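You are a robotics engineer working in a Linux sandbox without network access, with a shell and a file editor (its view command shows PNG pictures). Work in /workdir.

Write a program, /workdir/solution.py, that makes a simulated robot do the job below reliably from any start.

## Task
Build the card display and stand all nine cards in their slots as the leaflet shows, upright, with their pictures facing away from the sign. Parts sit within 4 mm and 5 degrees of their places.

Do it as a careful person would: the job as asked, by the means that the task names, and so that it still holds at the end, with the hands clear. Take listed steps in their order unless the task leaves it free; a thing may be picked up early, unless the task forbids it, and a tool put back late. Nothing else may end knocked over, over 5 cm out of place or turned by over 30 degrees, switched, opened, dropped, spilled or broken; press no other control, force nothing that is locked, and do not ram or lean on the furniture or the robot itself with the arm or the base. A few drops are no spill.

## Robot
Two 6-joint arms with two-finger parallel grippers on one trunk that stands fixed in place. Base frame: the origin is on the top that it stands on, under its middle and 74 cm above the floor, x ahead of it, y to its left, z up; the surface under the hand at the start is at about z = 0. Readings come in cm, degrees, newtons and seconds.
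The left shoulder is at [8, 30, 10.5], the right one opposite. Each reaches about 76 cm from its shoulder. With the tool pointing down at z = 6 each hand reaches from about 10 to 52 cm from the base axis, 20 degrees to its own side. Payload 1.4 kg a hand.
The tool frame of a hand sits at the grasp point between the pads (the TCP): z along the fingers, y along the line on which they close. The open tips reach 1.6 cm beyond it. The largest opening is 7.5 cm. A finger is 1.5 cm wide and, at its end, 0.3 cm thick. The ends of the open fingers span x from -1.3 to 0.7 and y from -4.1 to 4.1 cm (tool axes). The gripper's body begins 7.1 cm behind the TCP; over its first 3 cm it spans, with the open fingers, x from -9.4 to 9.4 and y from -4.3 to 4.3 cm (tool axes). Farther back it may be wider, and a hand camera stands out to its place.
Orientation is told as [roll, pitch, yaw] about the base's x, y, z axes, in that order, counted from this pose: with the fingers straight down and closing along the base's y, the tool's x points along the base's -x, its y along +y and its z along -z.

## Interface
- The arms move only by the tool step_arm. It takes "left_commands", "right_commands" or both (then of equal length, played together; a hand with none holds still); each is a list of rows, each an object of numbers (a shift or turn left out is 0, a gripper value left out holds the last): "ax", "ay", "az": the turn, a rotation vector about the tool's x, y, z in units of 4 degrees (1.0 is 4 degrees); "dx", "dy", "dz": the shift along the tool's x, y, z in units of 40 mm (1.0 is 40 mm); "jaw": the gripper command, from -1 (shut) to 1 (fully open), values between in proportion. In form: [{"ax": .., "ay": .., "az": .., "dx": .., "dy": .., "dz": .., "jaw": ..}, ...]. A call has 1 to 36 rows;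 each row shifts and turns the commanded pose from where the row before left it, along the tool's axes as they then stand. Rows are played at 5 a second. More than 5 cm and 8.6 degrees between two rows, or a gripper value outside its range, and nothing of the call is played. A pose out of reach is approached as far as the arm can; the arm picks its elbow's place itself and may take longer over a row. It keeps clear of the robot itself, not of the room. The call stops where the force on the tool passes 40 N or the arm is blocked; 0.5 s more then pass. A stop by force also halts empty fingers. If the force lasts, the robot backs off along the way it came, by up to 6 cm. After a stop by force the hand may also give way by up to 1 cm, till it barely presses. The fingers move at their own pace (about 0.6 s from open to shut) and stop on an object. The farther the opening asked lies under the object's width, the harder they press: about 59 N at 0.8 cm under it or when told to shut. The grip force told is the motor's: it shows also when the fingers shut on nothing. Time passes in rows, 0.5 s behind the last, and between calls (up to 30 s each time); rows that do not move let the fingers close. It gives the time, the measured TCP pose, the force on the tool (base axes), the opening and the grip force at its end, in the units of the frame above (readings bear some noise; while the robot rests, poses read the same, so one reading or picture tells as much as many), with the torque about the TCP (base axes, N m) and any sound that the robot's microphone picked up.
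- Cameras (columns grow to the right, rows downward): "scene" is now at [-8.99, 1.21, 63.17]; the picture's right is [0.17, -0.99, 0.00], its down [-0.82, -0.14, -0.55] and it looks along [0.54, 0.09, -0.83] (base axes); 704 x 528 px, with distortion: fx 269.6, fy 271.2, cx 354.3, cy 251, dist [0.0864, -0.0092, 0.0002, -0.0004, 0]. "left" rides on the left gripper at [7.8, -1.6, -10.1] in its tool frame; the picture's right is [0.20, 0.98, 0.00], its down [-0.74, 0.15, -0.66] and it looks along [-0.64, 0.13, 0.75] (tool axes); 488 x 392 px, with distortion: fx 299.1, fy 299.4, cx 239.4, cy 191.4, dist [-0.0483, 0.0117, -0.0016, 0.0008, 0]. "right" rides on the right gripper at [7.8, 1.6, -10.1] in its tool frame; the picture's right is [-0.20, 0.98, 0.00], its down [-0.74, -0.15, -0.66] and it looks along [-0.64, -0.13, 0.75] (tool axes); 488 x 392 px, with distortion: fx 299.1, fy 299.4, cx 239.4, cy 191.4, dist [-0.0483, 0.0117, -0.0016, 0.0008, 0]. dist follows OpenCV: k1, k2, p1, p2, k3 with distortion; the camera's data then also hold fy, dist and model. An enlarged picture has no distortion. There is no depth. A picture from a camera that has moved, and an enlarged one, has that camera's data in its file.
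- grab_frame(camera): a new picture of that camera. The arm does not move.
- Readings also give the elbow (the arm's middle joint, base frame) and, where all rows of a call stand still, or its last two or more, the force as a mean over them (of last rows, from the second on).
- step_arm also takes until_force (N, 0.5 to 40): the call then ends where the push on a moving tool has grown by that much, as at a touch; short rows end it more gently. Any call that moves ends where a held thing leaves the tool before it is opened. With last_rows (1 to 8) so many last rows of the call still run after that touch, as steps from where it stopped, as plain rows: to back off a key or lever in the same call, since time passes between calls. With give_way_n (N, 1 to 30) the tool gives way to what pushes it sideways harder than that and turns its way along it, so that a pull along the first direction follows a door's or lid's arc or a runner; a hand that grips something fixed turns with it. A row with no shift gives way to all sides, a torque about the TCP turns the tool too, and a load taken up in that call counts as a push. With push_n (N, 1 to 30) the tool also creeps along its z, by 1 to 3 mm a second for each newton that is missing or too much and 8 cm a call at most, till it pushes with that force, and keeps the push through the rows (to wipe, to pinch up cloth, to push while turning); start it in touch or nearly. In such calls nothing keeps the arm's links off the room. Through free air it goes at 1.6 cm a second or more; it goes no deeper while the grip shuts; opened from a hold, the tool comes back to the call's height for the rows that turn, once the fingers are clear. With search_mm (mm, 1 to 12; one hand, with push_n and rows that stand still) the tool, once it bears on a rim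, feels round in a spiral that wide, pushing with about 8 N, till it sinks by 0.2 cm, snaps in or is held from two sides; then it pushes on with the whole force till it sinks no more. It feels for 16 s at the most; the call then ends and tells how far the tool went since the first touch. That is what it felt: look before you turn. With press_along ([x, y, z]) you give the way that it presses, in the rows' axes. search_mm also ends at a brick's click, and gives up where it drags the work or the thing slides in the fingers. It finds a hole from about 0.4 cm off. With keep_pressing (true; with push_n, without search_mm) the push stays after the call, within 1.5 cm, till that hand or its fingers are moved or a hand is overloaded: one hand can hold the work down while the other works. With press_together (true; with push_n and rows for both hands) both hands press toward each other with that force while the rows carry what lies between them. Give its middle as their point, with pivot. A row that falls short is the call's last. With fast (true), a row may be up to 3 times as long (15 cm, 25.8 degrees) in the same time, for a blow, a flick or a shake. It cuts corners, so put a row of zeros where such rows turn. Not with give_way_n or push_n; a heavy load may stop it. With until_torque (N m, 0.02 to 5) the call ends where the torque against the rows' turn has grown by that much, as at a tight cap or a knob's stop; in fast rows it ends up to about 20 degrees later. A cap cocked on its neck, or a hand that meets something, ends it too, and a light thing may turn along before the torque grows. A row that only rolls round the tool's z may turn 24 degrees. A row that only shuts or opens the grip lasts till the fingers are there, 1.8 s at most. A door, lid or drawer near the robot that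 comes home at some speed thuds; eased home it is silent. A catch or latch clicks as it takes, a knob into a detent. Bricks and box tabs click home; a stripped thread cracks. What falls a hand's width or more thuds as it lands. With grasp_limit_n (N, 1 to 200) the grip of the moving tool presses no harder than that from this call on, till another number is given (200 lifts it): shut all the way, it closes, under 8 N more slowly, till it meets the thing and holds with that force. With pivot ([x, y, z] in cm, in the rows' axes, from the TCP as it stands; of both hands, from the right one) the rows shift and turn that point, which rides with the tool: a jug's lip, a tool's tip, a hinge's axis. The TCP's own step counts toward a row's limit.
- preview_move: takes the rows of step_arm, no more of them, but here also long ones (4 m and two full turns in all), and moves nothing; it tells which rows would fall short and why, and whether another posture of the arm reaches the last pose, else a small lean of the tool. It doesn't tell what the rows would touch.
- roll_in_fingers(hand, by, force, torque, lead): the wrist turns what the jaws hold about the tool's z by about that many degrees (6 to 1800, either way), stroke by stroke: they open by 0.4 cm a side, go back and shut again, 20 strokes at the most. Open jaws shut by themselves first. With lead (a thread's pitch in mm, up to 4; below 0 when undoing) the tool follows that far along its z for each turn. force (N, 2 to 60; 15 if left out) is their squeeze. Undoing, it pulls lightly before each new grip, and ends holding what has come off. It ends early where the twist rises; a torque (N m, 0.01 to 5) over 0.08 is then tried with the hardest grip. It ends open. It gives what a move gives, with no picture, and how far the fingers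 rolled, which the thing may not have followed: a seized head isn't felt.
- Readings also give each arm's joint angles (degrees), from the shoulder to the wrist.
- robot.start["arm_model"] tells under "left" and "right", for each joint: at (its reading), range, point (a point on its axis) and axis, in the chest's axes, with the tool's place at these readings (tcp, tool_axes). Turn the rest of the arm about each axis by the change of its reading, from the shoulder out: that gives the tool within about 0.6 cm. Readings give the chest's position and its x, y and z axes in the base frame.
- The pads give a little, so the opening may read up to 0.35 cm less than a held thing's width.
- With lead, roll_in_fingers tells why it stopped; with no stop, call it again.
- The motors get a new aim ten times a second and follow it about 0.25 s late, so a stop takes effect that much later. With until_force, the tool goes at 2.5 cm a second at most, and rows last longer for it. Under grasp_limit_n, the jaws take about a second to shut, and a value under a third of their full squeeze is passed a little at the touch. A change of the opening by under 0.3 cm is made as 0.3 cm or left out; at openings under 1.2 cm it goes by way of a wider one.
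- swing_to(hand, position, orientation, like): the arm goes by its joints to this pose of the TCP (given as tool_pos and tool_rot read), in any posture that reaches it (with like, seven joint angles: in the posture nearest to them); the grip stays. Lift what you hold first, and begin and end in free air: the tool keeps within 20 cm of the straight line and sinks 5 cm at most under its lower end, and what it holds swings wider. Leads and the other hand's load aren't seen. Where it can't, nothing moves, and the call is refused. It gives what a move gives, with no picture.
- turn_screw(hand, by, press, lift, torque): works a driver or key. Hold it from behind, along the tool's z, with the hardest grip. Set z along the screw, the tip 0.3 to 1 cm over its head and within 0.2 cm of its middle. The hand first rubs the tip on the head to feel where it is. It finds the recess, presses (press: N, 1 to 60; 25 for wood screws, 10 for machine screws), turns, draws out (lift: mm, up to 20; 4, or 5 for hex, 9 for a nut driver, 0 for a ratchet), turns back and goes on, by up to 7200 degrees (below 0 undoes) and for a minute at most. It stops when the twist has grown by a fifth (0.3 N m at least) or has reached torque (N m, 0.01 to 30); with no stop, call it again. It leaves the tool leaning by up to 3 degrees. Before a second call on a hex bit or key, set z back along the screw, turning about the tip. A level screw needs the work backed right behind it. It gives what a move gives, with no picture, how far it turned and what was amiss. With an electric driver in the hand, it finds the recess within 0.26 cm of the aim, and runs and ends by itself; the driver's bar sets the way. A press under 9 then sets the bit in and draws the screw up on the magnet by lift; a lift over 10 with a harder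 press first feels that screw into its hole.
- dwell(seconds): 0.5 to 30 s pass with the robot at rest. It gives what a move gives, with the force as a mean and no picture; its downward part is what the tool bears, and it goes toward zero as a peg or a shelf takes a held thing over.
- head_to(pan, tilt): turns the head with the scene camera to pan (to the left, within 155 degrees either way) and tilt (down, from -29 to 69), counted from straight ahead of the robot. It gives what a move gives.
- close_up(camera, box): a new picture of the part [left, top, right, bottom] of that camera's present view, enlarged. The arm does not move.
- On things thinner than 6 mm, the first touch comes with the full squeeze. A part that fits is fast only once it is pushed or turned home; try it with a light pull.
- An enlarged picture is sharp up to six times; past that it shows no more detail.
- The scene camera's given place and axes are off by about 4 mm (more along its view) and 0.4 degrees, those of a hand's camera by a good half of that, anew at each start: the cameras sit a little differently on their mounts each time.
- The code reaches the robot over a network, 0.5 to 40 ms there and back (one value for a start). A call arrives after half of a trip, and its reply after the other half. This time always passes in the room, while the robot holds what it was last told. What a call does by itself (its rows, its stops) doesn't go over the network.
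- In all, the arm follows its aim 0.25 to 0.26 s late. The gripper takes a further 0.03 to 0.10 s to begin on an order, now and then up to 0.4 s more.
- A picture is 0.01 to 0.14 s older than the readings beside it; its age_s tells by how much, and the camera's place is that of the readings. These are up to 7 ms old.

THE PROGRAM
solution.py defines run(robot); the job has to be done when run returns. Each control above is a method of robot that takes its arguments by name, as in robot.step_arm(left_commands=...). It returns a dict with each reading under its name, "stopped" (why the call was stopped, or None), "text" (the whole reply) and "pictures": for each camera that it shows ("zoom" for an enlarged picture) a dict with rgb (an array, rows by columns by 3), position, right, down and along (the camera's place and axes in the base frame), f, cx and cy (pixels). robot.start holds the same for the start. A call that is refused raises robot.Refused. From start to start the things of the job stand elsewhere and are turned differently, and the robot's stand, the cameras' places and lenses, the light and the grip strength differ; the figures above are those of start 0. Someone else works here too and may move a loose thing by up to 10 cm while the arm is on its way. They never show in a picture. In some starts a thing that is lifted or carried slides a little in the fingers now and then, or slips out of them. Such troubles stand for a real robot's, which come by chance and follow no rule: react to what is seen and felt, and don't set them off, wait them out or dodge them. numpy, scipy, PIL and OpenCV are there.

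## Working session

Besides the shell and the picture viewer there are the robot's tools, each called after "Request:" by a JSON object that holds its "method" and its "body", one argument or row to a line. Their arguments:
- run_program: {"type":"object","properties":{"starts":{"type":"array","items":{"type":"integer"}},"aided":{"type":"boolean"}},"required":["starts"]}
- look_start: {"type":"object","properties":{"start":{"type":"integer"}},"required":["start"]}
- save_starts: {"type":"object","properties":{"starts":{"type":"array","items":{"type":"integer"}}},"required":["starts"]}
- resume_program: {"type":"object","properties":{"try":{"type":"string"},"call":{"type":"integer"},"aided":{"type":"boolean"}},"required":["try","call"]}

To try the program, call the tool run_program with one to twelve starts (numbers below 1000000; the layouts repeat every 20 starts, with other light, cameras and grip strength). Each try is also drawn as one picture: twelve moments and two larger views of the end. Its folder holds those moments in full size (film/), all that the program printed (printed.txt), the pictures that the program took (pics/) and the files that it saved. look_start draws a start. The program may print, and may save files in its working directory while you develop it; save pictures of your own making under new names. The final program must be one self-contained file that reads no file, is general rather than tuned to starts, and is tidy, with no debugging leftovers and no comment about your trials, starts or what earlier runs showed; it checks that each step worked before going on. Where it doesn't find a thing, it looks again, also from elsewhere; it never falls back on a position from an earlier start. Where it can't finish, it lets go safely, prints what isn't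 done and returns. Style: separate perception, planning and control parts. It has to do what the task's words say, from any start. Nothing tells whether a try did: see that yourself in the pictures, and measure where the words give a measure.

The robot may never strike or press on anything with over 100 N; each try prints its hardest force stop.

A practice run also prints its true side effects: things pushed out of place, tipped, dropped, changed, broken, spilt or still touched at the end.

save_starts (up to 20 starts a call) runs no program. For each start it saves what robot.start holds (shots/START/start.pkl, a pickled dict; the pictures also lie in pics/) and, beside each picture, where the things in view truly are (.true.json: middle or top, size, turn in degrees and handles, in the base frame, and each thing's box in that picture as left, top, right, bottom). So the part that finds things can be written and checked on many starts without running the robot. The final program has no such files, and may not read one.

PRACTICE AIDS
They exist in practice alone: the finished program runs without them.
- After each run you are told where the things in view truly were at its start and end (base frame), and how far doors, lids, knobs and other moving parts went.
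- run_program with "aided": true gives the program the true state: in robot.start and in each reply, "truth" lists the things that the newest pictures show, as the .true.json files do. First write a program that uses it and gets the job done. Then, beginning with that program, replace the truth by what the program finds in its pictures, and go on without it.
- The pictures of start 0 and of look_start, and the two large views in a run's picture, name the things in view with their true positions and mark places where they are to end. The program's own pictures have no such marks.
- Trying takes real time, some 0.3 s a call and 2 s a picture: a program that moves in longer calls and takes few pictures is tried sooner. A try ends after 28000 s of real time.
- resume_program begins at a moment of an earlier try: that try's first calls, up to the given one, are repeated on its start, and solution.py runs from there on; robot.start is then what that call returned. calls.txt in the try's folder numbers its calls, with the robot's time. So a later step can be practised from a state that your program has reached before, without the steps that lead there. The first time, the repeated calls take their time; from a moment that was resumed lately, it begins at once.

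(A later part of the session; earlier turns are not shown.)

```bash
cd /workdir; cat src/50_planning.py
```

```text
# ======================================================================================
# Planning
# ======================================================================================

LEVERS = np.array([1.0, 1.0, 0.8, 0.5, 0.4, 0.3])     # about how many cm a degree of each joint sweeps
TRUNK = balls((0, 0, 0), (-4, 0, 60), 16, 5.5)
TRAVEL_GAP, LEAST_GAP, LEAST_SLACK = 1.3, 0.15, 1.5

# Gaps to the leaflet, and what they count as. It is known less exactly than the rest, so more room is
# kept where there is some; where there is none, the room that the arms' models allow in excess is given up.
LEAFLET_GAPS = (-20.0, -0.8, 0.1, 0.9, 2.0, 200.0), (-19.0, 0.13, 0.25, 0.55, 1.3, 199.0)


class Room:
    """All that one arm has to keep clear of."""

    def __init__(self, world, arm, ignore=(), other_arm=True):
        self.arm = arm
        things = [thing for thing in world.things() if thing not in ignore and arm.tool not in thing.lineage()]
        self.poses, self.halves = world.boxes(things)
        self.of_leaflet = np.repeat([t.name == "leaflet" for t in things], [len(t.shape.boxes) for t in things]) > 0
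        feet = [balls(each.chain.foot * (1, 1, 0.3), each.chain.foot, 2, 6.0) for each in world.arms.values()]
        self.rounds = np.vstack([TRUNK] + feet)
        for each in world.arms.values():
            if each is not arm and other_arm:
                self.add_arm(each, each.joints, each.opening)

    def add_arm(self, arm, joints, opening):
        centres, radii = arm.balls(joints, opening)
        count = sum(map(len, arm.links))
        keep = (np.arange(len(radii)) < count) | (np.arange(len(radii)) % 2 == 0)
        rows = np.concatenate([centres, np.broadcast_to(radii[:, None] + 1.2, centres.shape[:-1] + (1,))], -1)
        self.rounds = np.vstack([self.rounds, rows[..., keep, :].reshape(-1, 4)])

    def distances(self, centres, radii, rounds=True):
        """How far each ball is from the nearest thing, or from the table top."""
        points = centres.reshape(-1, 3).astype(np.float32)
        result, to_leaflet = points[:, 2].copy(), np.zeros(len(points), np.float32)
        to_box = inverse(self.poses).astype(np.float32)
        turns, shifts = to_box[:, :3, :3].transpose(2, 1, 0).reshape(3, -1), to_box[:, :3, 3].T.ravel()
        halves, middles = self.halves.T.ravel().astype(np.float32), self.rounds[:, :3].T.astype(np.float32)
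        for first in range(0, len(points), 2000):
            some, nearest = points[first:first + 2000], result[first:first + 2000]
            beyond = np.maximum(np.abs(some @ turns + shifts) - halves, 0).reshape(len(some), 3, -1)
            squares = np.einsum("nik,nik->nk", beyond, beyond)
            to_leaflet[first:first + 2000] = np.sqrt(squares[:, self.of_leaflet].min(1, initial=1e4))
            squares[:, self.of_leaflet] = 1e4
            np.minimum(nearest, np.sqrt(squares.min(1, initial=1e4)), out=nearest)
            if rounds:
                squares = (some * some).sum(1)[:, None] - 2 * some @ middles + (middles * middles).sum(0)
                np.minimum(nearest, (np.sqrt(np.abs(squares)) - self.rounds[:, 3].astype(np.float32)).min(1), out=nearest)
        gaps, leaflet_gaps = (each.reshape(centres.shape[:-1]) - radii for each in (result, to_leaflet))
        return np.minimum(gaps, np.interp(leaflet_gaps, *LEAFLET_GAPS))

    def gaps(self, joints, opening, load=None):
        """The arm's least distance from everything in each posture, with the part that it carries."""
        if not len(joints):
            return np.zeros(0)
        centres, radii = self.arm.balls(joints, opening)
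        upper = len(self.arm.links[0])
        hand = sum(map(len, self.arm.links[:3]))
        radii = radii + np.where(np.arange(len(radii)) < hand, 0.6, 0.0)
        if load is not None:
            centres = np.concatenate([centres, transform(self.arm.true_tool(joints), load)], -2)
            radii = np.r_[radii, np.full(len(load), 0.15)]
        folded = np.linalg.norm(centres[:, hand:, None] - centres[:, None, :upper], axis=-1).min(-1)
        return np.minimum.reduce([self.distances(centres[:, upper:], radii[upper:]).min(-1),
                                  self.distances(centres[:, :upper], radii[:upper], rounds=False).min(-1),
                                  (folded - radii[hand:] - radii[0]).min(-1)])


def close_to_home(arm, postures):
    """Walls are not modelled, so the hand goes no farther out than the work itself makes it."""
    tools = arm.true_tool(postures)
    return np.linalg.norm(tools[..., :2, 3] - arm.chain.foot[:2], axis=-1) < 56


def joint_line(a, b, step):
    return line(a, b, 2 + int(np.linalg.norm((b - a) * LEVERS) / step))


class Router:
    """Finds a way through the room from one posture to another."""

    def __init__(self, room, opening, load, random):
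        self.room, self.opening, self.load, self.random = room, opening, load, random

    def reach(self, a, b):
        """The last free posture on the line from a to b. The gap asked for narrows towards the way's ends."""
        postures = joint_line(a, b, 1.2)
        from_ends = np.linalg.norm((postures[:, None] - self.ends) * LEVERS, axis=-1)
        wanted = np.minimum(TRAVEL_GAP, (self.end_gaps - 0.1 + 0.12 * from_ends).min(1))
        for first in range(1, len(postures), 12):
            some = slice(first, first + 12)
            fine = ((self.room.gaps(postures[some], self.opening, self.load) > wanted[some])
                    & (self.room.arm.slack(postures[some]) > self.least_slack))
            if not fine.all():
                return postures[max(first + fine.argmin() - 2, 0)]
        return b

    def free(self, a, b):
        return self.reach(a, b) is b

    def route(self, start, goal, tries):
        self.set_ends(start, goal)
        if self.free(start, goal):
            return [start, goal]
        out, back = self.escape(start), self.escape(goal)
        way = self.connect(out[-1], back[-1], tries)
        return way and out[:-1] + way + back[-2::-1]

    def set_ends(self, start, goal):
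        self.ends = np.array([start, goal])
        self.end_gaps = self.room.gaps(self.ends, self.opening, self.load)
        self.least_slack = min(self.room.arm.slack(self.ends).min() - 1, 0.0)

    def escape(self, posture):
        """Short steps out of a tight place, each to where there is the most room."""
        way, arm = [posture], self.room.arm
        for _ in range(6):
            gap = self.room.gaps(way[-1][None], self.opening, self.load)[0]
            if gap > TRAVEL_GAP:
                break
            steps = unit(self.random.standard_normal((150, 6))) / LEVERS * self.random.uniform(1, 4, (150, 1))
            steps = steps[arm.slack(way[-1] + steps) > min(arm.slack(way[-1]), 2.0)]
            for share in (0.5, 0.25, 0.75):
                steps = steps[self.room.gaps(way[-1] + share * steps, self.opening, self.load) > gap - 0.05]
            gaps = self.room.gaps(way[-1] + steps, self.opening, self.load)
            if gaps.max(initial=gap) > gap + 0.03:
                way.append(way[-1] + steps[gaps.argmax()])
        return way

    def connect(self, start, goal, tries):
        self.set_ends(start, goal)
        if self.free(start, goal):
            return [start, goal]
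        trees, arm = [[(start, None)], [(goal, None)]], self.room.arm
        for attempt in range(tries):
            grown, other = trees[attempt % 2], trees[1 - attempt % 2]
            middle = grown[self.random.integers(len(grown))][0] if attempt % 4 < 2 else (start + goal) / 2
            scatter = self.random.uniform(5, 20 + attempt / 15) * self.random.standard_normal(6) / np.sqrt(LEVERS)
            aim = np.clip(middle + scatter - np.abs(scatter[1]) * np.eye(6)[1], TRUE_LOW + 5, TRUE_HIGH - 5)
            if arm.slack(aim) > 0 and close_to_home(arm, aim):
                reached = self.grow(grown, aim)
                if reached is not None and self.grow(other, reached) is reached:
                    halves = [self.branch(tree) for tree in trees]
                    return self.shortened(halves[0][::-1] + halves[1][1:])
        return None

    def grow(self, tree, aim):
        nearest = np.linalg.norm((np.array([posture for posture, _ in tree]) - aim) * LEVERS, axis=1).argmin()
        reached = self.reach(tree[nearest][0], aim)
        if reached is not aim and np.linalg.norm((reached - tree[nearest][0]) * LEVERS) < 2:
            return None
        tree.append((reached, nearest))
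        return reached

    @staticmethod
    def branch(tree):
        postures, index = [], len(tree) - 1
        while index is not None:
            posture, index = tree[index]
            postures.append(posture)
        return postures

    def shortened(self, way):
        for _ in range(3):
            index = 1
            while index < len(way) - 1:
                before, corner, after = way[index - 1:index + 2]
                if self.free(before, after):
                    del way[index]
                    continue
                pulled = corner + self.random.uniform(0.2, 0.6, 6) * ((before + after) / 2 - corner)
                if self.free(before, pulled) and self.free(pulled, after):
                    way[index] = pulled
                index += 1
        return way


FINGER_ROOM = 2.0          # how much wider than a part the fingers open
PAD_POINTS = np.array([(x, 0, z) for x in (-0.5, 0.4) for z in (1.3, 0.7, 0.0, -0.7)])
MOUTH_GAP = 0.45           # how far over its mouth a part is aimed before it goes in
TILTS = np.array([0, -7, 7, -14, 14]) * DEG       # a part that lies loose rolls into line with the pads


def finger_opening(width):
    return min(width + FINGER_ROOM, OPEN)


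def box_distances(points, poses, halves):
    """How far each point is from the nearest of these boxes."""
    local = np.einsum("kij,...j->...ki", inverse(poses)[:, :3, :3], points) + inverse(poses)[:, :3, 3]
    return np.linalg.norm(np.maximum(np.abs(local) - halves, 0), axis=-1).min(-1)


class Grips:
    """Ways for one arm to hold a part: tool poses in the part's frame, widths, and how good each is."""

    def __init__(self, poses, widths, merits):
        self.poses, self.widths, self.merits = poses, widths, merits

    @classmethod
    def of(cls, arm, shape, poses, widths):
        """Those whose pads lie well on the part while the gripper's body keeps off it."""
        body = arm.links[-1]
        gaps = (box_distances(transform(poses, body[:, :3]), shape.boxes, shape.halves) - body[:, 3]).min(1)
        overlap = (box_distances(transform(poses, PAD_POINTS), shape.boxes, shape.halves) < 0.02).mean(1)
        twist = shape.weight * np.linalg.norm(np.cross(poses[:, :3, 3] - shape.middle, poses[:, :3, 1]), axis=1) / 100
        return cls(poses, widths, -0.6 * (1 - overlap) - (twist / 0.14) ** 2)[(gaps > 0.7) & (overlap > 0.3)]

    def __len__(self):
        return len(self.poses)

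    def __getitem__(self, index):
        return Grips(self.poses[index], self.widths[index], self.merits[index])


class Station:
    """Each grip's worth where a part is taken or left, with the tool's pose and its way off with open fingers."""

    def __init__(self, room, shape, where, depth, grips):
        arm, count = room.arm, len(grips)
        tilts = TILTS if depth == 0 else TILTS[:1]
        rolled = pose(shape.middle, np.outer(tilts, shape.long_axis)) @ pose(-shape.middle)
        turns = (rolled[:, None] @ shape.turns).reshape(-1, 4, 4)
        tools = (where @ turns[:, None] @ grips.poses).reshape(-1, 4, 4)
        widths, rise = np.tile(grips.widths, len(turns)), (depth + MOUTH_GAP) * Z
        slack = np.minimum(*(arm.slack(arm.solve(each)) for each in (tools, shifted(tools, rise))))
        ranks = np.argsort(np.argsort(-np.minimum(slack, 30).reshape(-1, count), 0), 0).ravel()
        gaps, exits = np.full(len(tools), -9.0), np.zeros((len(tools), 3))
        for width in np.unique(widths):
            chosen = np.flatnonzero((slack > LEAST_SLACK) & (ranks < 12) & (widths == width))
            gaps[chosen], exits[chosen] = self.clearances(room, tools[chosen], width, rise)
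        merits = np.where(gaps > LEAST_GAP, -0.4 / np.maximum(gaps, 0.1) - 3.0 / np.clip(slack, 1, 15), -np.inf)
        merits -= np.repeat((tilts / TILTS.max()) ** 2, len(shape.turns) * count)
        best = merits.reshape(-1, count).argmax(0) * count + np.arange(count)
        self.merits, self.tools, self.exits = merits[best], tools[best], exits[best]

    @staticmethod
    def clearances(room, tools, width, rise):
        arm, opening = room.arm, finger_opening(width)
        gaps, exits = room.gaps(arm.solve(tools), opening), np.zeros((len(tools), 3))
        for share in (0.5, 1.0):
            free = gaps > LEAST_GAP
            gaps[free] = np.minimum(gaps[free], room.gaps(arm.solve(shifted(tools[free], share * rise)), width))
        back, best = -tools[:, :3, 2], np.full(len(tools), -9.0)
        for way in (back, unit(back + Z), unit(back * (1, 1, 0.1)), unit(back * (1, 1, 0) + 3 * Z)):
            postures = [arm.solve(shifted(tools, length * way)) for length in (2, 4)]
            open_to_try = np.flatnonzero((gaps > LEAST_GAP) & (best < 0.8) & (arm.slack(postures[1]) > LEAST_SLACK))
            rating = np.minimum(*(room.gaps(each[open_to_try], opening) for each in postures))
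            better = rating > best[open_to_try] + 0.1
            exits[open_to_try[better]], best[open_to_try[better]] = way[open_to_try[better]], rating[better]
        return np.minimum(gaps, best + 0.1), exits


def straight_way(room, tool, direction, least, most, opening, load=None):
    """Postures along a straight line: this far at least, and on while there is room."""
    lengths = np.linspace(0, most, 2 + int(most / 0.5))
    postures = room.arm.solve(shifted(tool, np.outer(lengths, direction)))
    slack = room.arm.slack(postures)
    gaps = room.gaps(postures, opening, load)
    fine = (slack > 0.5) & ((lengths <= least + 0.01) | (gaps > np.minimum(np.maximum.accumulate(gaps), 1.0) - 0.05))
    return postures[:max(1, int(np.cumprod(fine).sum()))]


class GripperSpace:
    """How far each point near a gripper is from it, so that two grips on one part are quickly compared."""
    LOW, HIGH, CELL = np.array([-18.0, -10, -30]), np.array([16.0, 10, 8]), 0.5

    def __init__(self, arm, opening):
        wrist = balls((-4.4, 0, -20), (-4.4, 0, -24), 2, 6.0)
        self.balls = np.vstack([arm.links[-1], finger_balls(opening), wrist])
        axes = [np.arange(low, high, self.CELL, dtype=np.float32) for low, high in zip(self.LOW, self.HIGH)]
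        self.field = np.full([len(axis) for axis in axes], 9, np.float32)
        for *centre, radius in self.balls.astype(np.float32):
            x, y, z = np.ix_(*((axis - at) ** 2 for axis, at in zip(axes, centre)))
            np.minimum(self.field, np.sqrt(x + y + z) - radius, out=self.field)

    def gaps(self, poses, other, other_poses):
        """The gap between the grippers for each pair of tool poses."""
        result = np.zeros((len(poses), len(other_poses)))
        points = transform(other_poses, other.balls[:, :3]).astype(np.float32)
        for row, to_tool in zip(result, inverse(poses).astype(np.float32)):
            cells = np.rint((points @ to_tool[:3, :3].T + (to_tool[:3, 3] - self.LOW)) / self.CELL).astype(int)
            cells = np.clip(cells, 0, np.array(self.field.shape) - 1)
            row[:] = (self.field[cells[..., 0], cells[..., 1], cells[..., 2]] - other.balls[:, 3]).min(1)
        return result


MEETING_LOW, MEETING_HIGH = np.array([18.0, -22, 16]), np.array([48.0, 22, 46])
HANDOVER_COST, MOST_GRIPS = 1.3, 130


class Leg:
    """One arm's share in moving a part: its grip, and the part's pose when it takes over from the other arm."""

    def __init__(self, arm, grip, width):
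        self.arm, self.grip, self.width, self.meeting = arm, grip, width, None


class TransferPlanner:
    """Chooses the grips, and the handovers between them, that get a part from where it is to where it belongs."""

    def __init__(self, world, random):
        self.world, self.random = world, random
        self.arms = list(world.arms.values())
        self.spaces, self.grips = {}, {}

    def space(self, arm, width):
        if (arm, width) not in self.spaces:
            self.spaces[arm, width] = GripperSpace(arm, finger_opening(width))
        return self.spaces[arm, width]

    def all_grips(self, arm, shape):
        if (arm, shape) not in self.grips:
            self.grips[arm, shape] = Grips.of(arm, shape, shape.grips, shape.widths)
        return self.grips[arm, shape]

    def rated(self, arm, part, where, depth, grips):
        room = Room(self.world, arm, [part], other_arm=False)
        merits = Station(room, part.shape, where, depth, grips).merits if len(grips) else 0.0
        return Grips(grips.poses, grips.widths, grips.merits + merits)

    def some(self, grips):
        """The better grips, with chance in the choice so that they differ."""
        order = np.argsort(-grips.merits - self.random.uniform(0, 1, len(grips)))[:MOST_GRIPS]
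        return grips[order[np.isfinite(grips.merits[order])]]

    def plan(self, part, where, depth, held_width=None):
        """The legs of the best way found, with its merit."""
        shape, options, starts, ends = part.shape, [], {}, {}
        for arm in self.arms:
            grips = self.all_grips(arm, shape)
            ends[arm] = self.rated(arm, part, where, depth, grips)
            if held_width is None:
                starts[arm] = self.rated(arm, part, part.pose(), part.depth, grips)
                direct = Grips(grips.poses, grips.widths, starts[arm].merits + ends[arm].merits - grips.merits)
            elif part.parent is arm.tool:
                starts[arm] = Grips(inverse(part.local)[None], np.array([held_width]), np.zeros(1))
                direct = self.rated(arm, part, where, depth, starts[arm])
            else:
                continue
            best = direct.merits.argmax()
            options.append((direct.merits[best], [Leg(arm, direct.poses[best], direct.widths[best])]))
        merit, legs = max(options, key=lambda option: option[0])
        stages = {arm: [self.some(grips)] for arm, grips in starts.items() if np.isfinite(grips.merits).any()}
        for count in (1, 2, 3):
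            for first, before in stages.items():
                arms = [self.arms[(self.arms.index(first) + k) % 2] for k in range(count + 1)]
                if count > 1:
                    before.append(self.some(self.between(arms[-2], shape, before[-1], arms[-3])))
                bound = before[0].merits.max() + ends[arms[-1]].merits.max(initial=-np.inf) - count * HANDOVER_COST
                if bound > merit:
                    found = self.chain(part, arms, before + [self.some(ends[arms[-1]])], merit)
                    merit, legs = found or (merit, legs)
        return merit, legs if np.isfinite(merit) else None

    def between(self, arm, shape, before, giver):
        """Grips that may serve on the way, rated by the room that they leave to the giver's."""
        grips = self.all_grips(arm, shape)
        grips = grips[self.random.permutation(len(grips))[:3 * MOST_GRIPS]]
        fits = self.pairings(giver, before[:20], arm, grips)
        return Grips(grips.poses, grips.widths, np.where(np.isfinite(fits).any(0), grips.merits, -np.inf))

    def pairings(self, giver, given, taker, taken):
        """The merit of each handover from one of these grips to one of those."""
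        gaps = np.zeros((len(given), len(taken)))
        for width, other_width in itertools.product(np.unique(given.widths), np.unique(taken.widths)):
            rows, columns = np.flatnonzero(given.widths == width), np.flatnonzero(taken.widths == other_width)
            gaps[np.ix_(rows, columns)] = self.space(giver, width).gaps(
                given.poses[rows], self.space(taker, other_width), taken.poses[columns])
        return np.where(gaps > 0.8, -0.5 / np.clip(gaps, 0.8, 3.0) - HANDOVER_COST, -np.inf)

    def chain(self, part, arms, stages, floor):
        """The best run of grips, one from each stage, for whose handovers the arms can meet."""
        if not all(map(len, stages)):
            return None
        tables = [self.pairings(arms[k], stages[k], arms[k + 1], stages[k + 1]) for k in range(len(arms) - 1)]
        for _ in range(12):
            totals, choices = stages[0].merits, []
            for table, stage in zip(tables, stages[1:]):
                choices.append((totals[:, None] + table).argmax(0))
                totals = (totals[:, None] + table).max(0) + stage.merits
            if totals.max() <= floor:
                return None
            picks = [totals.argmax()]
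            for choice in choices[::-1]:
                picks.insert(0, choice[picks[0]])
            legs = [Leg(arm, stage.poses[k], stage.widths[k]) for arm, stage, k in zip(arms, stages, picks)]
            for k, (giver, taker) in enumerate(zip(legs, legs[1:])):
                taker.meeting = self.meeting(part, giver, taker)
                if taker.meeting is None:
                    alike = [np.abs(stage.poses[:, :3, :3] - leg.grip[:3, :3]).max((1, 2)) < 0.3
                             for stage, leg in ((stages[k], giver), (stages[k + 1], taker))]
                    tables[k][np.ix_(*alike)] = -np.inf
                    break
            else:
                return totals.max(), legs
        return None

    def meeting(self, part, giver, taker, tries=25000):
        """A pose of the part in the air at which both arms reach their grips with room to spare."""
        poses = pose(self.random.uniform(MEETING_LOW, MEETING_HIGH, (tries, 3)),
                     Rotation.random(tries, self.random).as_rotvec()) @ pose(-part.shape.middle)
        merits = np.zeros(tries)
        for back, leg in itertools.product((0, 5), (giver, taker)):
            slack = leg.arm.slack(leg.arm.solve(poses @ leg.grip @ pose(-back * Z)))
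            poses, merits = poses[slack > 5], (merits - 1 / np.clip(slack, 1, 20))[slack > 5]
        merits -= 0.003 * poses[:, 2, 3]
        for where in poses[np.argsort(-merits)[:60]]:
            if all(self.has_room(part, where, *legs) for legs in ((giver, taker), (taker, giver))):
                return where
        return None

    def has_room(self, part, where, leg, other_leg):
        arm, other = leg.arm, other_leg.arm
        room, opening = Room(self.world, arm, [part], other_arm=False), finger_opening(leg.width)
        postures = arm.solve(where @ leg.grip @ pose(np.outer((0, -5), Z)))
        if room.gaps(postures, opening, transform(inverse(leg.grip), part.shape.skin)).min() < 2.5:
            return False
        (centres, radii), (others, other_radii) = (arm.balls(postures, opening),
                                                   other.balls(other.solve(where @ other_leg.grip), opening))
        links = sum(map(len, arm.links[:3]))
        gaps = np.linalg.norm(centres[:, :links, None] - others, axis=-1) - radii[:links, None] - other_radii
        return gaps.min() > 2.5 and box_distances(transform(inverse(where), centres[0, :links]), part.shape.boxes,
                                                  part.shape.halves).min() > 6.5


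def aim_for(place, base):
    """Where a part has to go: its place, moved along with the parts that it sits on."""
    nominal = base.pose() @ place.local
    wanted = transform(nominal, place.ends)
    actual = np.array([point if support is None else
                       transform(support.part.pose() @ inverse(base.pose() @ support.local), point[None])[0]
                       for point, support in zip(wanted, place.supports)])
    turn = np.cross(unit(wanted[1] - wanted[0]), unit(actual[1] - actual[0]))
    return pose(actual.mean(0), turn) @ pose(-wanted.mean(0)) @ nominal


def viewpoints(room, target, distances, random, count, ceiling=0.0):
    """Free postures from which the arm's camera has the target in the open part of its picture."""
    arm, tries = room.arm, 30000
    rise, around = np.arcsin(random.uniform(0.2, 1, tries)), random.uniform(0, 2 * np.pi, tries)
    back = np.c_[np.cos(rise) * np.cos(around), np.cos(rise) * np.sin(around), np.sin(rise)]
    right = unit(np.cross(back, random.standard_normal((tries, 3))))
    cameras = from_axes(right, np.cross(right, back), -back, target + back * random.uniform(*distances, (tries, 1)))
    cameras = cameras @ pose(turn=np.c_[random.uniform(-24, -10, tries), random.uniform(-12, 12, tries),
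                                        np.zeros(tries)] * DEG)
    postures = arm.solve(cameras @ inverse(arm.camera.local))
    postures = postures[arm.slack(postures) > 6]
    postures = postures[close_to_home(arm, postures)]
    centres, radii = arm.balls(postures, arm.opening)
    upper = len(arm.links[0])
    lowest = (centres[:, upper:, 2] - radii[upper:]).min(1)
    postures = postures[(lowest > ceiling) & ((postures[:, 1] < 15) | (ceiling == 0))][:4 * count]
    return postures[room.gaps(postures, arm.opening) > 2.0][:count]


def gain_of_view(world, arm, posture, things, matter, points=None):
    """How much surer a picture of these points from this posture would make us of what matters (rows of unknowns)."""
    now, moved = arm.read, np.abs(posture - arm.joints).max() > 0.1
    arm.read = arm.reading(posture)
    samples = Samples(world, Sight(arm, points), things, 9.0)
    rates = samples.rates(world) if len(samples.rows) > 8 else np.zeros((0, len(world.covariance)))
    arm.read = now
    if not len(rates):
        return 0.0
    weight = samples.weight * min(1.0, 40 / samples.weight.sum()) / 0.5 ** 2
    rates = np.linalg.qr(rates * np.sqrt(weight)[:, None], mode="r")
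    covariance = world.covariance.copy()
    if moved:
        covariance[arm.tool.unknowns], covariance[:, arm.tool.unknowns] = 0, 0
        covariance[arm.tool.unknowns, arm.tool.unknowns] = np.diag(JOINT_PLAY ** 2)
    cross = matter @ covariance @ rates.T
    before = np.eye(len(matter)) + matter @ covariance @ matter.T
    after = before - cross @ np.linalg.solve(np.eye(len(rates)) + rates @ covariance @ rates.T, cross.T)
    return 0.5 * (np.linalg.slogdet(before)[1] - np.linalg.slogdet(after)[1])
```

```bash
cd /workdir; cat src/55_sliding.py src/60_control.py
```

```text
WORK_DISTANCE, WORK_BEARING, WORK_TURN = 37.5, 21 * DEG, 30 * DEG     # where the right arm reaches every place
WALL_X, WALL_WIDTH, WALL_OPENING, WALL_DEPTH = 13.24, 1.52, 2.05, 1.1    # the base's wall outside a slot


def flat_poses(rows, height=0.0):
    """Poses from rows of x, y and yaw."""
    cosine, sine = np.cos(rows[..., 2:]), np.sin(rows[..., 2:])
    return from_axes(cosine * X + sine * Y, cosine * Y - sine * X, Z, rows * (1, 1, 0) + height * Z)


def flat_row(p):
    return np.r_[p[:2, 3], yaw_of(p)]


def footprint_gaps(poses, shape, things):
    """How far a shape at each of these poses is from the things, seen from above; below zero where they overlap."""
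    half, gaps = np.ptp(shape.skin, axis=0)[:2] / 2, np.full(poses.shape[:-2], 50.0)
    for thing in things:
        frame = flat_poses(flat_row(thing.pose()))
        outline = transform(inverse(frame) @ thing.pose(), thing.shape.skin)
        other = np.ptp(outline, axis=0)[:2] / 2
        relative = inverse(frame @ pose((outline.min(0) + outline.max(0)) / 2)) @ poses
        turn, shift = relative[..., :2, :2], relative[..., :2, 3]
        apart = np.maximum(np.abs(shift) - other - np.abs(turn) @ half,
                           np.abs(np.einsum("...ij,...i->...j", turn, shift)) - half - other @ np.abs(turn))
        gaps = np.minimum(gaps, apart.max(-1))
    return gaps


def awkwardness(rows, arm):
    """How far these places of the base are from the one that suits the arm best."""
    x, y = np.moveaxis(rows[..., :2] - arm.chain.foot[:2], -1, 0)
    bearing = np.arctan2(y, x)
    turn = (rows[..., 2] - bearing - WORK_TURN + np.pi) % (2 * np.pi) - np.pi
    return ((np.hypot(x, y) - WORK_DISTANCE) / 2) ** 2 + ((bearing - WORK_BEARING) / 0.12) ** 2 + (turn / 0.12) ** 2


def base_way(world, base, arm, random):
    """Poses through which to slide the base to where the arm can build on it, and how much better that place is."""
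    start = flat_row(base.pose())
    others = [root for root in world.roots() if root is not base]
    share = np.linspace(0, 1, 41)[:, None]
    blend = np.array([1, 4, 6, 4, 1]) * share ** np.arange(5) * (1 - share) ** np.arange(4, -1, -1)

    def place_costs(rows, gaps):
        return awkwardness(rows, arm) + 2 * np.maximum(1.0 - gaps, 0) ** 2

    def costs(controls):
        ways = blend @ controls
        gaps = footprint_gaps(flat_poses(ways), base.shape, others)
        steps = np.linalg.norm(np.diff(ways, axis=1) * (1, 1, 14), axis=-1)
        return (place_costs(ways[:, -1], gaps[:, -1]) + 0.05 * np.sqrt(len(share) * (steps ** 2).sum(1))
                + 0.15 * (np.maximum(1.0 - gaps[:, 1:], 0) ** 2 * steps).sum(1))

    goal = arm.chain.foot[:2] + WORK_DISTANCE * np.array([np.cos(WORK_BEARING), np.sin(WORK_BEARING)])
    turn = (WORK_BEARING + WORK_TURN - start[2]) % (2 * np.pi)
    options = []
    for way_round in (turn, turn - 2 * np.pi):
        mean, scatter = line(start, np.r_[goal, start[2] + way_round], 5), np.outer((0, 1, 1, 1, 0.5), (5, 5, 0.25))
        for _ in range(25):
            tries = mean + scatter * random.standard_normal((300, 5, 3))
            best = tries[np.argsort(costs(tries))[:25]]
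            mean, scatter = best.mean(0), 0.5 * (scatter + best.std(0))
        options.append(mean)
    way = blend @ options[np.argmin(costs(np.array(options)))]
    before, after = place_costs(way[[0, -1]], footprint_gaps(flat_poses(way[[0, -1]]), base.shape, others))
    return flat_poses(way), before - after


def wall_stroke(world, base, way):
    """The arm and the pinch on a wall of the base that go farthest along the way, and how far they go."""
    grips = np.array([pose((side * WALL_X, y, BASE_TOP - WALL_DEPTH), lean * DEG * X) @ pose(turn=yaw * DEG * Z)
                      @ from_axes(-X, Y, -Z, FINGER_TIP * Z)
                      for side in (-1, 1) for y in (-6, -2, 2) for lean in (-12, 0, 12) for yaw in (-90, 90)])
    options = []
    for arm in world.arms.values():
        room = Room(world, arm, world.family(base), other_arm=False)
        postures = arm.solve(way[:, None] @ grips)
        slack = np.minimum(arm.slack(postures), arm.slack(arm.solve(shifted(way[:, None] @ grips, 3 * Z))))
        fine = np.cumprod(slack > 6, 0).astype(bool)
        fine[fine] = room.gaps(postures[fine], WALL_OPENING) > 0.3
        fine = np.cumprod(fine, 0).astype(bool)
        merits = fine.sum(0) + 0.2 * np.where(fine, slack, 25).min(0).clip(0, 25) * fine[0] + 4 * grips[:, 2, 2] ** 2
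        options.append((merits.max(), fine.sum(0)[merits.argmax()], arm, grips[merits.argmax()]))
    _, count, arm, grip = max(options, key=lambda option: option[0])
    return arm, grip, way[:count]


def fingertip_poses(arm, point, random, tries=40000):
    """Tool poses within reach, leaning every way, whose shut fingers just touch a level surface at this point."""
    tools = (pose(point, np.c_[random.uniform(-1.1, 1.1, (tries, 2)), np.zeros(tries)])
             @ pose(turn=np.outer(random.uniform(-np.pi, np.pi, tries), Z)) @ from_axes(-X, Y, -Z, FINGER_TIP * Z))
    tools = tools[arm.slack(arm.solve(tools)) > 5][:2500]
    corners = transform(tools, np.array([(x, y, FINGER_TIP) for x in (-0.7, 0.7) for y in (-0.3, 0.3)]))
    return shifted(tools, point - corners[np.arange(len(tools)), corners[..., 2].argmin(1)])


RAKE_POINT, RAKE_PIVOT = 8.8, 7.2       # a shelf that is pulled near one end turns about a point towards the other


def rake_stroke(world, arm, part, random):
    """Tool poses in which a fingertip, caught in a shelf's card slot, swings the near end closer; and its poses."""
    now = part.pose()
    end, face = np.sign(transform(inverse(now), arm.chain.foot[None])[0, :2])
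    pivot, slot = transform(now, np.array([(-end * RAKE_PIVOT, 0, 0), (end * RAKE_POINT, 0, SHELF_HEIGHT)]))
    swings = pose(pivot, np.outer(np.arange(0, 31, 1.0) * DEG * end * face, Z)) @ pose(-pivot)
    loose = [thing for thing in world.things() if thing.shape.weight and thing is not part]
    free = footprint_gaps(swings @ now @ pose(1.4 * face * Y), part.shape, loose) > 1.6
    swings, towards = swings[:int(np.cumprod(free).sum())], face * now[:3, 1]
    if len(swings) < 7:
        return None, None
    shifts = np.vstack([-0.5 * towards, transform(swings, slot[None])[:, 0] - slot + 0.3 * towards])
    tools, room = fingertip_poses(arm, slot, random), Room(world, arm, [part], other_arm=False)
    slack, gaps = np.full(len(tools), 15.0), np.full(len(tools), 1.0)
    for shift in np.vstack([shifts[::6], shifts[-1], shifts[[0, -1]] + 2.5 * Z]):
        postures = arm.solve(shifted(tools, shift))
        slack = np.minimum(slack, arm.slack(postures))
        fine = (slack > 2) & (gaps > LEAST_GAP)
        gaps[fine] = np.minimum(gaps[fine], room.gaps(postures[fine], 0.0))
    fine = (slack > 2) & (gaps > LEAST_GAP)
    if not fine.any():
        return None, None
    merits = 3 * tools[fine, :3, 2] @ towards - tools[fine, 2, 2] - 0.3 / gaps[fine] - 3 / slack[fine]
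    say('rake',fine.sum(),'gap %.2f slack %.1f'%tuple(v[fine][merits.argmax()] for v in (gaps,slack)),'swing',len(swings),tools[fine][merits.argmax()][:3,2])  # dbg
    return shifted(tools[fine][merits.argmax()], shifts), swings @ now


# ======================================================================================
# Control
# ======================================================================================

STIFFNESS = np.array([80, 80, 80, 10, 10, 10]) * DEG           # N m for each degree that a joint is held back
STICTION = np.array([0.3, 0.7, 0.45, 0.5, 0.45, 0.42])         # how far a command leads when a joint breaks away
JOINT_LAG = np.array([0.155, 0.5, 0.33, 0.22, 0.235, 0.21])    # how far friction holds a moving joint back
JOINT_SCATTER = np.array([0.1, 0.2, 0.15, 0.17, 0.17, 0.17])   # how exactly a joint can be set
JOINT_SETS = np.array(list(itertools.product((0, 1), repeat=6)), bool)
ROW_SHIFT, ROW_TURN, MOST_ROWS = 4.0, 4 * DEG, 36
NO_WRENCH = np.zeros(6)


class Trouble(Exception):
    """A step did not work."""


class Stopped(Trouble):
    """The robot ended a move early."""


class Astray(Trouble):
    """A thing is not where it was thought to be."""

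    def __init__(self, thing):
        super().__init__(f"the {thing.name} is not where it should be")
        self.thing = thing


class Sag:
    """Learns how far an arm's joints come to rest from their commands, friction aside."""

    def __init__(self):
        self.samples, self.weights = np.zeros((0, 3, 6)), np.zeros((0, 6))

    def kinship(self, postures):
        squares = np.sum((postures[..., None, :] - self.samples[:, 0]) ** 2, -1)
        return 0.1 * np.exp(-squares / 10000) + 0.01 * np.exp(-squares / 200)

    def note(self, posture, miss, moved):
        self.samples = np.concatenate([self.samples[-150:], [[posture, miss, np.where(moved, 0.2, 3.0) ** 2]]])
        postures, misses, variances = self.samples.transpose(1, 0, 2)
        kinship = self.kinship(postures)
        self.weights = np.transpose([np.linalg.solve(kinship + np.diag(variance), miss)
                                     for variance, miss in zip(variances.T, misses.T)])

    def at(self, postures):
        return self.kinship(postures) @ self.weights


class Driver:
    """Sends the arms through postures, and keeps the world's model up with the readings."""

    def __init__(self, robot, world):
        self.robot, self.world = robot, world
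        self.commands = {arm: arm.read for arm in world.arms.values()}
        self.sags = {arm: Sag() for arm in world.arms.values()}

    def note(self, reply):
        for hand, arm in self.world.arms.items():
            arm.moved_to(read_pose(reply[hand + "_tool_pos"], reply[hand + "_tool_rot"]))
            arm.opening = max(reply[hand + "_width"], 0.0)
        return reply

    def picture(self, arm, box=None):
        if box is None:
            picture = self.robot.grab_frame(camera=arm.hand)["pictures"][arm.hand]
        else:
            picture = self.robot.close_up(camera=arm.hand, box=box)["pictures"]["zoom"]
        arm.moved_to(camera_pose(picture) @ inverse(arm.given_camera))
        return picture

    def lead(self, arm, postures, wrench=NO_WRENCH):
        """How far commands have to lead for the tool to bear its load, and to press with this torque and force."""
        wrench, part = np.broadcast_to(wrench, np.shape(postures)), arm.held()
        if part:
            lever = arm.chain.tool(postures)[..., :3, :3] @ transform(part.local, part.shape.middle[None])[0] / 100
            wrench = wrench + part.shape.weight * np.concatenate([np.cross(lever, Z), 0 * lever + Z], -1)
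        torques = np.einsum("...ij,...i->...j", arm.chain.rates(postures), wrench * [1, 1, 1, 0.01, 0.01, 0.01]) / DEG
        return self.sags[arm].at(postures) + torques / STIFFNESS

    def play(self, arm, commands, opening=None, **options):
        """One row for each of these joint commands, or more where a step is too long for a row."""
        chain = arm.chain
        path = [chain.solve(self.commands[arm])]
        for command in np.clip(chain.solve(arm.reading(np.array(commands))), chain.low, chain.high):
            step = inverse(chain.tool(path[-1])) @ chain.tool(command)
            length = max(np.linalg.norm(step[:3, 3]) / 4.6, np.linalg.norm(turn_of(step)) / (8.2 * DEG))
            path += list(line(path[-1], command, 2 if length < 1 else 3 + int(length))[1:])
        for first in range(1, len(path), MOST_ROWS):
            self.send(arm, chain.tool(np.array(path[first:first + MOST_ROWS])), opening, **options)

    def send(self, arm, tools, opening, **options):
        steps = inverse(np.concatenate([[self.commands[arm]], tools[:-1]])) @ tools
        rows = [dict(zip(("dx", "dy", "dz", "ax", "ay", "az"), map(float, row)))
                for row in np.c_[steps[:, :3, 3] / ROW_SHIFT, turn_of(steps) / ROW_TURN]]
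        if opening is not None:
            rows[0]["jaw"] = float(np.clip(2 * opening / OPEN - 1, -1, 1))
        reply = self.note(self.robot.step_arm(**{arm.hand + "_commands": rows}, **options))
        fell_short = "out of reach" in reply["text"]
        if fell_short: say('!! fell short',arm.joints)  # dbg
        self.commands[arm] = arm.read if reply["stopped"] or fell_short else tools[-1]
        if reply["stopped"]:
            raise Stopped(f"the {arm.hand} arm was stopped: {reply['stopped']}")

    def anchor(self, arm):
        """In free air: name the pose outright, so that the rows that follow start from a known command."""
        self.commands[arm] = tool = arm.read
        self.note(self.robot.swing_to(hand=arm.hand, position=tool[:3, 3].tolist(),
                                      orientation=pose_angles(tool).tolist()))

    def set_fingers(self, arm, opening, **options):
        self.send(arm, self.commands[arm][None], opening, **options)

    def glide(self, arm, postures, wrench=NO_WRENCH, opening=None):
        """Through postures that lie close together, one a row, leading each joint by its friction."""
        postures = np.asarray(postures)
        heading = np.clip(np.diff(np.vstack([arm.joints, postures]), axis=0) / 0.08, -1, 1)
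        self.play(arm, postures + self.lead(arm, postures, wrench) + JOINT_LAG * heading, opening)

    def follow(self, arm, way, speed=1.0, opening=None):
        """Through free air along straight joint moves, slowing down at each corner."""
        postures = [arm.joints]
        for corner in way:
            start = postures[-1]
            tools = arm.chain.tool(line(start, corner, 21))
            steps = inverse(tools[:-1]) @ tools[1:]
            pace = max(np.linalg.norm(steps[:, :3, 3], axis=1).max() / 3.0,
                       np.linalg.norm(turn_of(steps), axis=1).max() / (5.3 * DEG))
            share = np.linspace(0, 1, 3 + int(20 * pace / speed))[1:, None]
            postures += list(start + (corner - start) * share * share * (3 - 2 * share))
        postures, last_leg = np.array(postures[1:] + 2 * postures[-1:]), postures[-1] - start
        commands = postures + self.lead(arm, postures)
        commands[-3:] += JOINT_LAG * np.clip(last_leg, -1, 1)
        self.play(arm, commands, opening)
        miss = postures[-1] - arm.joints
        if np.abs(miss).max() > 2.5:
            say('!! miss',miss,arm.joints)  # dbg
            raise Stopped(f"the {arm.hand} arm did not arrive")
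        self.sags[arm].note(arm.joints, self.sags[arm].at(arm.joints) + miss, np.abs(last_leg) > 2.0)

    def drag(self, arm, tools, middle):
        """Pull something over the table through these tool poses, pressing ever harder while its middle lags."""
        wrench = np.array([0, 0, 0, 0, 0, 1.0])
        for goal in tools:
            for _ in range(5):
                self.glide(arm, [arm.solve(goal)], wrench)
                tool, rates = arm.tool.pose(), arm.chain.rates(arm.joints)[2:5]
                lag = np.r_[turn_of(goal @ inverse(tool))[2], (goal - tool)[:2, 3]]
                wrench[2:5] += 0.7 * np.linalg.solve(rates / STIFFNESS @ rates.T * (1, 0.01, 0.01) / DEG, lag)
                wrench[2:5] /= max(1.0, abs(wrench[2]) / 1.8, np.linalg.norm(wrench[3:5]) / 16)
                off = np.linalg.norm(((goal - tool) @ middle)[:2, 3]) + 12 * abs(lag[0])
                say('   drag',flat_row(tool@middle)/[1,1,DEG],flat_row(goal@middle)/[1,1,DEG],wrench[2:5],'z %.2f'%(tool-goal)[2,3],arm.opening)  # dbg
                if off < 1.0:
                    break
            if off > 3.0 or arm.opening < 0.5:
                return

    def settle(self, arm, tool, frame, tolerances, tries=10):
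        """Nudge the joints until a frame that rides with the tool is as near its goal as the tolerances ask."""
        goal, habit = arm.solve(tool), np.zeros(6)
        to_frame = adjoint(inverse(shifted(frame, -tool[:3, 3])))
        rates = to_frame @ arm.chain.rates(goal) / tolerances[:, None]
        for _ in range(tries):
            miss = rates @ (goal - arm.joints)
            if miss @ miss < 1:
                return True
            steps = [np.linalg.solve((rates * chosen).T @ (rates * chosen) + np.eye(6), (rates * chosen).T @ miss)
                     for chosen in JOINT_SETS[1:]]
            costs = [np.sum((miss - rates @ step) ** 2) + 0.5 * np.sum((rates * chosen * JOINT_SCATTER) ** 2)
                     for step, chosen in zip(steps, JOINT_SETS[1:])]
            step, chosen = steps[np.argmin(costs)], JOINT_SETS[1 + np.argmin(costs)]
            target = arm.joints + step
            rest = target + self.lead(arm, target) + habit
            self.play(arm, [rest + 1.3 * STICTION * np.sign(step) * chosen, rest, rest])
            habit += 0.3 * np.clip(target - arm.joints, -0.6, 0.6)
        return False
```

```bash
cd /workdir; cat src/70_task.py src/80_job.py
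```

```text
# ======================================================================================
# The task
# ======================================================================================

RAISED = np.array([0.0, -15.0, 80.0, 40.0, 90.0, 0.0])       # well above everything on the table
PARKED = RAISED - (25, 0, 0, 0, 0, 0)
TALLEST = 27.0
NUDGED = spread(0, 2.0, 0.7, 0)
SEEN = 0.5                # this share of its edges shows that a thing is there
SCAN_POINTS = sorted(itertools.product((45, 65, 25), (-12, -42, 18)), key=lambda p: abs(p[0] - 45) + abs(p[1] + 12))


class Bench:
    """The things on the table, and the looking that keeps them known."""

    def __init__(self, robot):
        self.world = world = World(robot.start)
        self.driver = Driver(robot, world)
        self.left, self.right = world.arms["left"], world.arms["right"]
        self.random = np.random.default_rng(0)
        self.base, self.white_tray, self.green_tray, self.leaflet = self.fixtures = [
            world.add(name, None, np.eye(4), np.zeros(6), shape)
            for name, shape in (("base", base_shape()), ("white tray", white_tray_shape()),
                                ("green tray", green_tray_shape()), ("leaflet", leaflet_shape()))]
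        for root in self.fixtures:
            root.known = False
        held, lying = spread(0.5, 0.4, 0.04, 0.02), spread(0.05, 0.5, 0.15, 0.02)
        self.sides = [world.add("side", self.white_tray, pose((*place, TRAY_FLOOR)), held, side_shape())
                      for place in SIDE_HOLDERS]
        self.posts = [world.add("post", self.white_tray, pose((*place, TRAY_FLOOR)), held, post_shape())
                      for place in POST_HOLDERS]
        self.cards = [world.add(paint + " card", self.white_tray, pose((*place, CARD_HOLDER_FLOOR)), held, card_shape(paint))
                      for place, paint in zip(CARD_HOLDERS, PACKED_CARDS)]
        for parts, depth in ((self.sides, HOLDER_TOP - TRAY_FLOOR), (self.posts, POST_HOLDER_TOP - TRAY_FLOOR),
                             (self.cards, HOLDER_TOP - CARD_HOLDER_FLOOR)):
            for part in parts:
                part.depth = depth
        self.shelves = [world.add("shelf", self.green_tray, pose((0, y, TRAY_FLOOR)), lying, shelf_shape())
                        for y in SHELF_PLACES]
        self.sign = world.add("sign", self.green_tray, pose((0, SIGN_PLACE, TRAY_FLOOR)), lying, sign_shape())
        self.matches = {}       # for each thing, the share of its edges that was found when it was last in view

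    def other(self, arm):
        return self.left if arm is self.right else self.right

    def go(self, arm, posture, opening=None):
        """Take the arm to a posture, round everything; the other arm makes way if it has to."""
        self.make_way(arm, posture[None], opening)
        for crowded in (True, False):
            router = Router(Room(self.world, arm), max(arm.opening, opening or 0), arm.load(), self.random)
            way = router.route(arm.joints, posture, 150 if crowded else 700)
            if way is not None:
                return self.driver.follow(arm, way[1:], 0.7 if arm.held() else 1.0, opening)
            if crowded and not self.other(arm).held():
                self.park(self.other(arm))
        raise Trouble(f"the {arm.hand} arm finds no way")

    def make_way(self, arm, postures, opening=None):
        alone, together = (Room(self.world, arm, other_arm=both).gaps(postures, opening or arm.opening, arm.load())
                           for both in (False, True))
        if np.any(together < np.minimum(alone, 1.5) - 0.01) and not self.other(arm).held():
            self.park(self.other(arm))

    def park(self, arm):
        if np.abs(arm.joints - PARKED).max() > 3:
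            way = Router(Room(self.world, arm), arm.opening, arm.load(), self.random).route(arm.joints, PARKED, 700)
            if way is None:
                raise Trouble(f"the {arm.hand} arm finds no way out")
            self.driver.follow(arm, way[1:])
            self.driver.anchor(arm)

    def look(self, arm, box=None):
        """Take a picture, and fit all that is known to it."""
        view = View(self.world, arm, self.driver.picture(arm, box))
        fits = {root: fit_view(self.world, view, self.world.family(root))
                for root in self.world.roots() if root is not self.leaflet}
        for root, fit in fits.items():
            if not fit.good and fit.total > 60 and root.parent is None:
                fits[root] = best_fit(self.world, view, root, [root.local], NUDGED, 0.7) or fit
            self.matches.update(fits[root].matches)
        return view, fits

    def look_from_above(self, arm, point):
        options = viewpoints(Room(self.world, arm), np.r_[point, 2.0], (32, 55), self.random, 40, TALLEST)
        if not len(options):
            return None
        back = unit((arm.true_tool(options) @ arm.camera.local)[:, :3, 3] - np.r_[point, 2.0])
        self.go(arm, options[np.argmax(back[:, 2] - 0.002 * np.linalg.norm((options - arm.joints) * LEVERS, axis=1)
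                                       + self.random.uniform(0, 0.15, len(options)))])
        return self.look(arm)[0]

    def survey(self):
        """Raise the arms, then find the base, the trays and the leaflet from high above."""
        for arm in self.world.arms.values():
            self.driver.follow(arm, [RAISED])
            self.driver.anchor(arm)
        for arm in (self.right, self.left, self.right):
            for point in SCAN_POINTS:
                view = self.look_from_above(arm, point)
                for root in self.fixtures:
                    if view and not root.known and (root is self.base or self.base.known):
                        locate(self.world, view, root)
                if all(root.known for root in self.fixtures):
                    return
            self.park(arm)
        raise Trouble("not found: " + ", ".join(root.name for root in self.fixtures if not root.known))

    def look_for(self, arm, point, matter, distances, things=None, ceiling=0.0):
        """Go where a picture tells most about what matters, and take it."""
        options = viewpoints(Room(self.world, arm), point, distances, self.random, 14, ceiling)
        gains = [gain_of_view(self.world, arm, option, things or self.world.things(), matter)
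                 - 0.002 * np.linalg.norm((option - arm.joints) * LEVERS) for option in options]
        if gains:
            self.go(arm, options[np.argmax(gains)])
            return self.look(arm)[0]
        return None

    def calibrate(self, arm, things):
        """Learn the errors of the arm's readings from pictures of these things out of many postures."""
        every = np.eye(len(self.world.covariance))
        matter = np.vstack([every[arm.zeros.unknowns] / 0.05,
                            every[arm.mount.unknowns] / spread(0.03, 0.03, 0.03, 0.03)[:, None],
                            every[arm.camera.unknowns] / spread(0.03, 0.03, 0.02, 0.02)[:, None]])
        for count, thing in enumerate(things):
            self.look_for(arm, thing.pose()[:3, 3], matter, (18, 50), ceiling=(TALLEST, 22, 14, 8)[min(count, 3)])

    def measure(self, matter, things, details, observers, most=4):
        """Take pictures until the errors that matter (a function that gives their rows) are each known to within one.

        The details are sets of points that are worth enlarging. Only the observers may move for a better view.
        """
        used = set()
        for _ in range(most):
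            rows = matter()
            say('    doubt %.2f'%self.world.doubt_of(rows))  # dbg
            if self.world.doubt_of(rows) < 1:
                return True
            stands = [(arm, arm.joints, 0.0) for arm in self.world.arms.values()]
            for arm in observers:
                stands += [(arm, posture, 0.25 + 0.002 * np.linalg.norm((posture - arm.joints) * LEVERS)) for posture in
                           viewpoints(Room(self.world, arm), np.vstack(details).mean(0), (16, 42), self.random, 8)]
            options = [(gain_of_view(self.world, arm, posture, things, rows, points) - cost, arm, posture, number)
                       for arm, posture, cost in stands for number, points in enumerate(details)
                       if (arm, number) not in used or cost]
            gain, arm, posture, number = max(options, key=lambda option: option[0], default=(0, None, None, 0))
            if gain < 0.08:
                break
            if np.abs(posture - arm.joints).max() > 0.1:
                self.go(arm, posture)
                used = {each for each in used if each[0] is not arm}
            used.add((arm, number))
            self.look(arm, Sight(arm, details[number]).box)
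        return self.world.doubt_of(matter()) < 1

    def free_arms(self, point):
        """The arms that hold nothing, the nearer first."""
        return sorted((arm for arm in self.world.arms.values() if not arm.held()),
                      key=lambda arm: np.linalg.norm(arm.chain.foot - point))

    def confirm(self, thing, guesses=(), deviations=NUDGED):
        """Make sure by a new picture that a thing is where it is thought to be, or at a guess, or else find it."""
        middle = transform(thing.pose(), thing.shape.skin).mean(0)
        rows = np.eye(len(self.world.covariance))[thing.unknowns] / spread(0.2, 0.2, 0.03, 0.03)[:, None]
        for arm in self.free_arms(middle)[:1] * 2:
            self.matches.pop(thing, None)
            view = self.look_for(arm, middle, rows, (22, 50), [thing], 8.0)
            if view and (len(guesses) or self.matches.get(thing, 0) < SEEN):
                fit = best_fit(self.world, view, thing, [thing.local, *guesses], deviations)
                self.matches[thing] = fit.matches.get(thing, 0) if fit else 0
            if self.matches.get(thing, 0) > SEEN:
                return
        self.find(thing)

    def find(self, thing):
        """Search for a thing that is not where it was, and for what it stood on."""
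        last = thing.pose()[:3, 3]
        for point in [last[:2], last[:2]] + SCAN_POINTS:
            for arm in self.free_arms(np.r_[point, 0]):
                view = self.look_from_above(arm, point)
                for each in thing.lineage()[::-1] if view else []:
                    if self.matches.get(each, 0) < SEEN:
                        fit = locate(self.world, view, each)
                        self.matches.update(fit.matches if fit else {})
                if self.matches.get(thing, 0) > SEEN:
                    return
        raise Trouble(f"the {thing.name} is not to be found")


AWKWARD = -3.2        # the merit of a way below which a shelf is first raked closer


class Job:
    """The leaflet's steps."""

    def __init__(self, bench):
        self.bench, self.world, self.driver, self.hands = bench, bench.world, bench.driver, Hands(bench)
        self.planner = TransferPlanner(bench.world, bench.random)
        self.steps = leaflet_steps()
        self.places = [place for step in self.steps for place in step]

    def get_to_know(self):
        bench = self.bench
        base, white, green, _ = bench.fixtures
        bench.survey()
        bench.calibrate(bench.right, (base, green, base, white, base, green, base, base))
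        bench.park(bench.right)
        bench.calibrate(bench.left, (base, base, white, base, green, white, base, base))
        bench.park(bench.left)

    def set_base(self):
        """Slide the base to where the right arm reaches all of its places."""
        bench = self.bench
        for _ in range(10):
            way, gain = base_way(self.world, bench.base, bench.right, bench.random)
            say('base at',flat_row(way[0])/[1,1,DEG],'to',flat_row(way[-1])/[1,1,DEG],gain)  # dbg
            if gain < 1.2:
                return
            self.hands.slide_base(*wall_stroke(self.world, bench.base, way))
            for thing in bench.fixtures[:3]:
                if self.world.doubt_of(np.eye(len(self.world.covariance))[thing.unknowns][3:]) > 0.2:
                    bench.confirm(thing)

    def spare_parts(self, place):
        used = [other.part for other in self.places]
        return [thing for thing in self.world.frames if thing.name == place.kind and thing not in used]

    def plan(self, place):
        """The merit of the best way to fill a place, the legs of that way, and the part to use."""
        bench, aim = self.bench, aim_for(place, self.bench.base)
        held = [arm.held() for arm in self.world.arms.values() if arm.held()]
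        parts = sorted(self.spare_parts(place), key=lambda part: np.linalg.norm(part.pose()[:3, 3] - bench.right.chain.foot))
        options = [(*self.planner.plan(part, aim, place.depth, part.width if held else None), part)
                   for part in held or parts[:1 if place.kind == "shelf" else 2]]
        for m,l,p in options: say('plan',place.name,'%.2f'%m,[(l.arm.hand,l.grip[:3,3],l.grip[:3,2]) for l in l or []])  # dbg
        return max(options, key=lambda option: option[0])

    def fill(self, place):
        merit, legs, part = self.plan(place)
        for _ in range(3):
            if place.kind == "shelf" and merit < AWKWARD and part.parent not in self.world.tools():
                way, lies = rake_stroke(self.world, self.bench.right, part, self.bench.random)
                if way is not None:
                    self.hands.rake(self.bench.right, part, way, lies)
                    merit, legs, part = self.plan(place)
        if not legs:
            raise Trouble(f"there is no way to bring the {place.name}")
        if not legs[0].arm.held():
            self.hands.take(part, legs[0])
        for giver, taker in zip(legs, legs[1:]):
            self.hands.hand_over(giver.arm, taker)
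        self.hands.put_in(legs[-1].arm, place)
        self.bench.look(legs[-1].arm)
        say('placed',place.name,self.bench.matches.get(part),*off_of(self.hands,part,place))  # dbg

    def recover(self, trouble):
        say('TROUBLE',type(trouble).__name__,trouble)  # dbg
        for arm in self.world.arms.values():
            self.driver.anchor(arm)
        if isinstance(trouble, Astray) and trouble.thing.parent not in self.world.tools():
            self.bench.confirm(trouble.thing)

    def persist(self, action, *arguments):
        """Do a step, and deal with what goes wrong, until it has worked."""
        for _ in range(3):
            try:
                return action(*arguments)
            except Trouble as trouble:
                self.recover(trouble)
        return action(*arguments)

    def do(self):
        bench = self.bench
        if not bench.base.known:
            self.get_to_know()
        if not any(place.part for place in self.places):
            self.persist(self.set_base)
        for step in self.steps:
            for place in sorted(step, key=lambda place: -place.local[0, 3]):
                if not place.part:
                    self.persist(self.fill, place)

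    def undone(self):
        return [place.name for place in self.places if not place.part]


def run(robot):
    job = Job(Bench(robot))
    try:
        job.do()
    except Trouble as trouble:
        print(f"Giving up: {trouble}. Not done: {', '.join(job.undone())}.")
```

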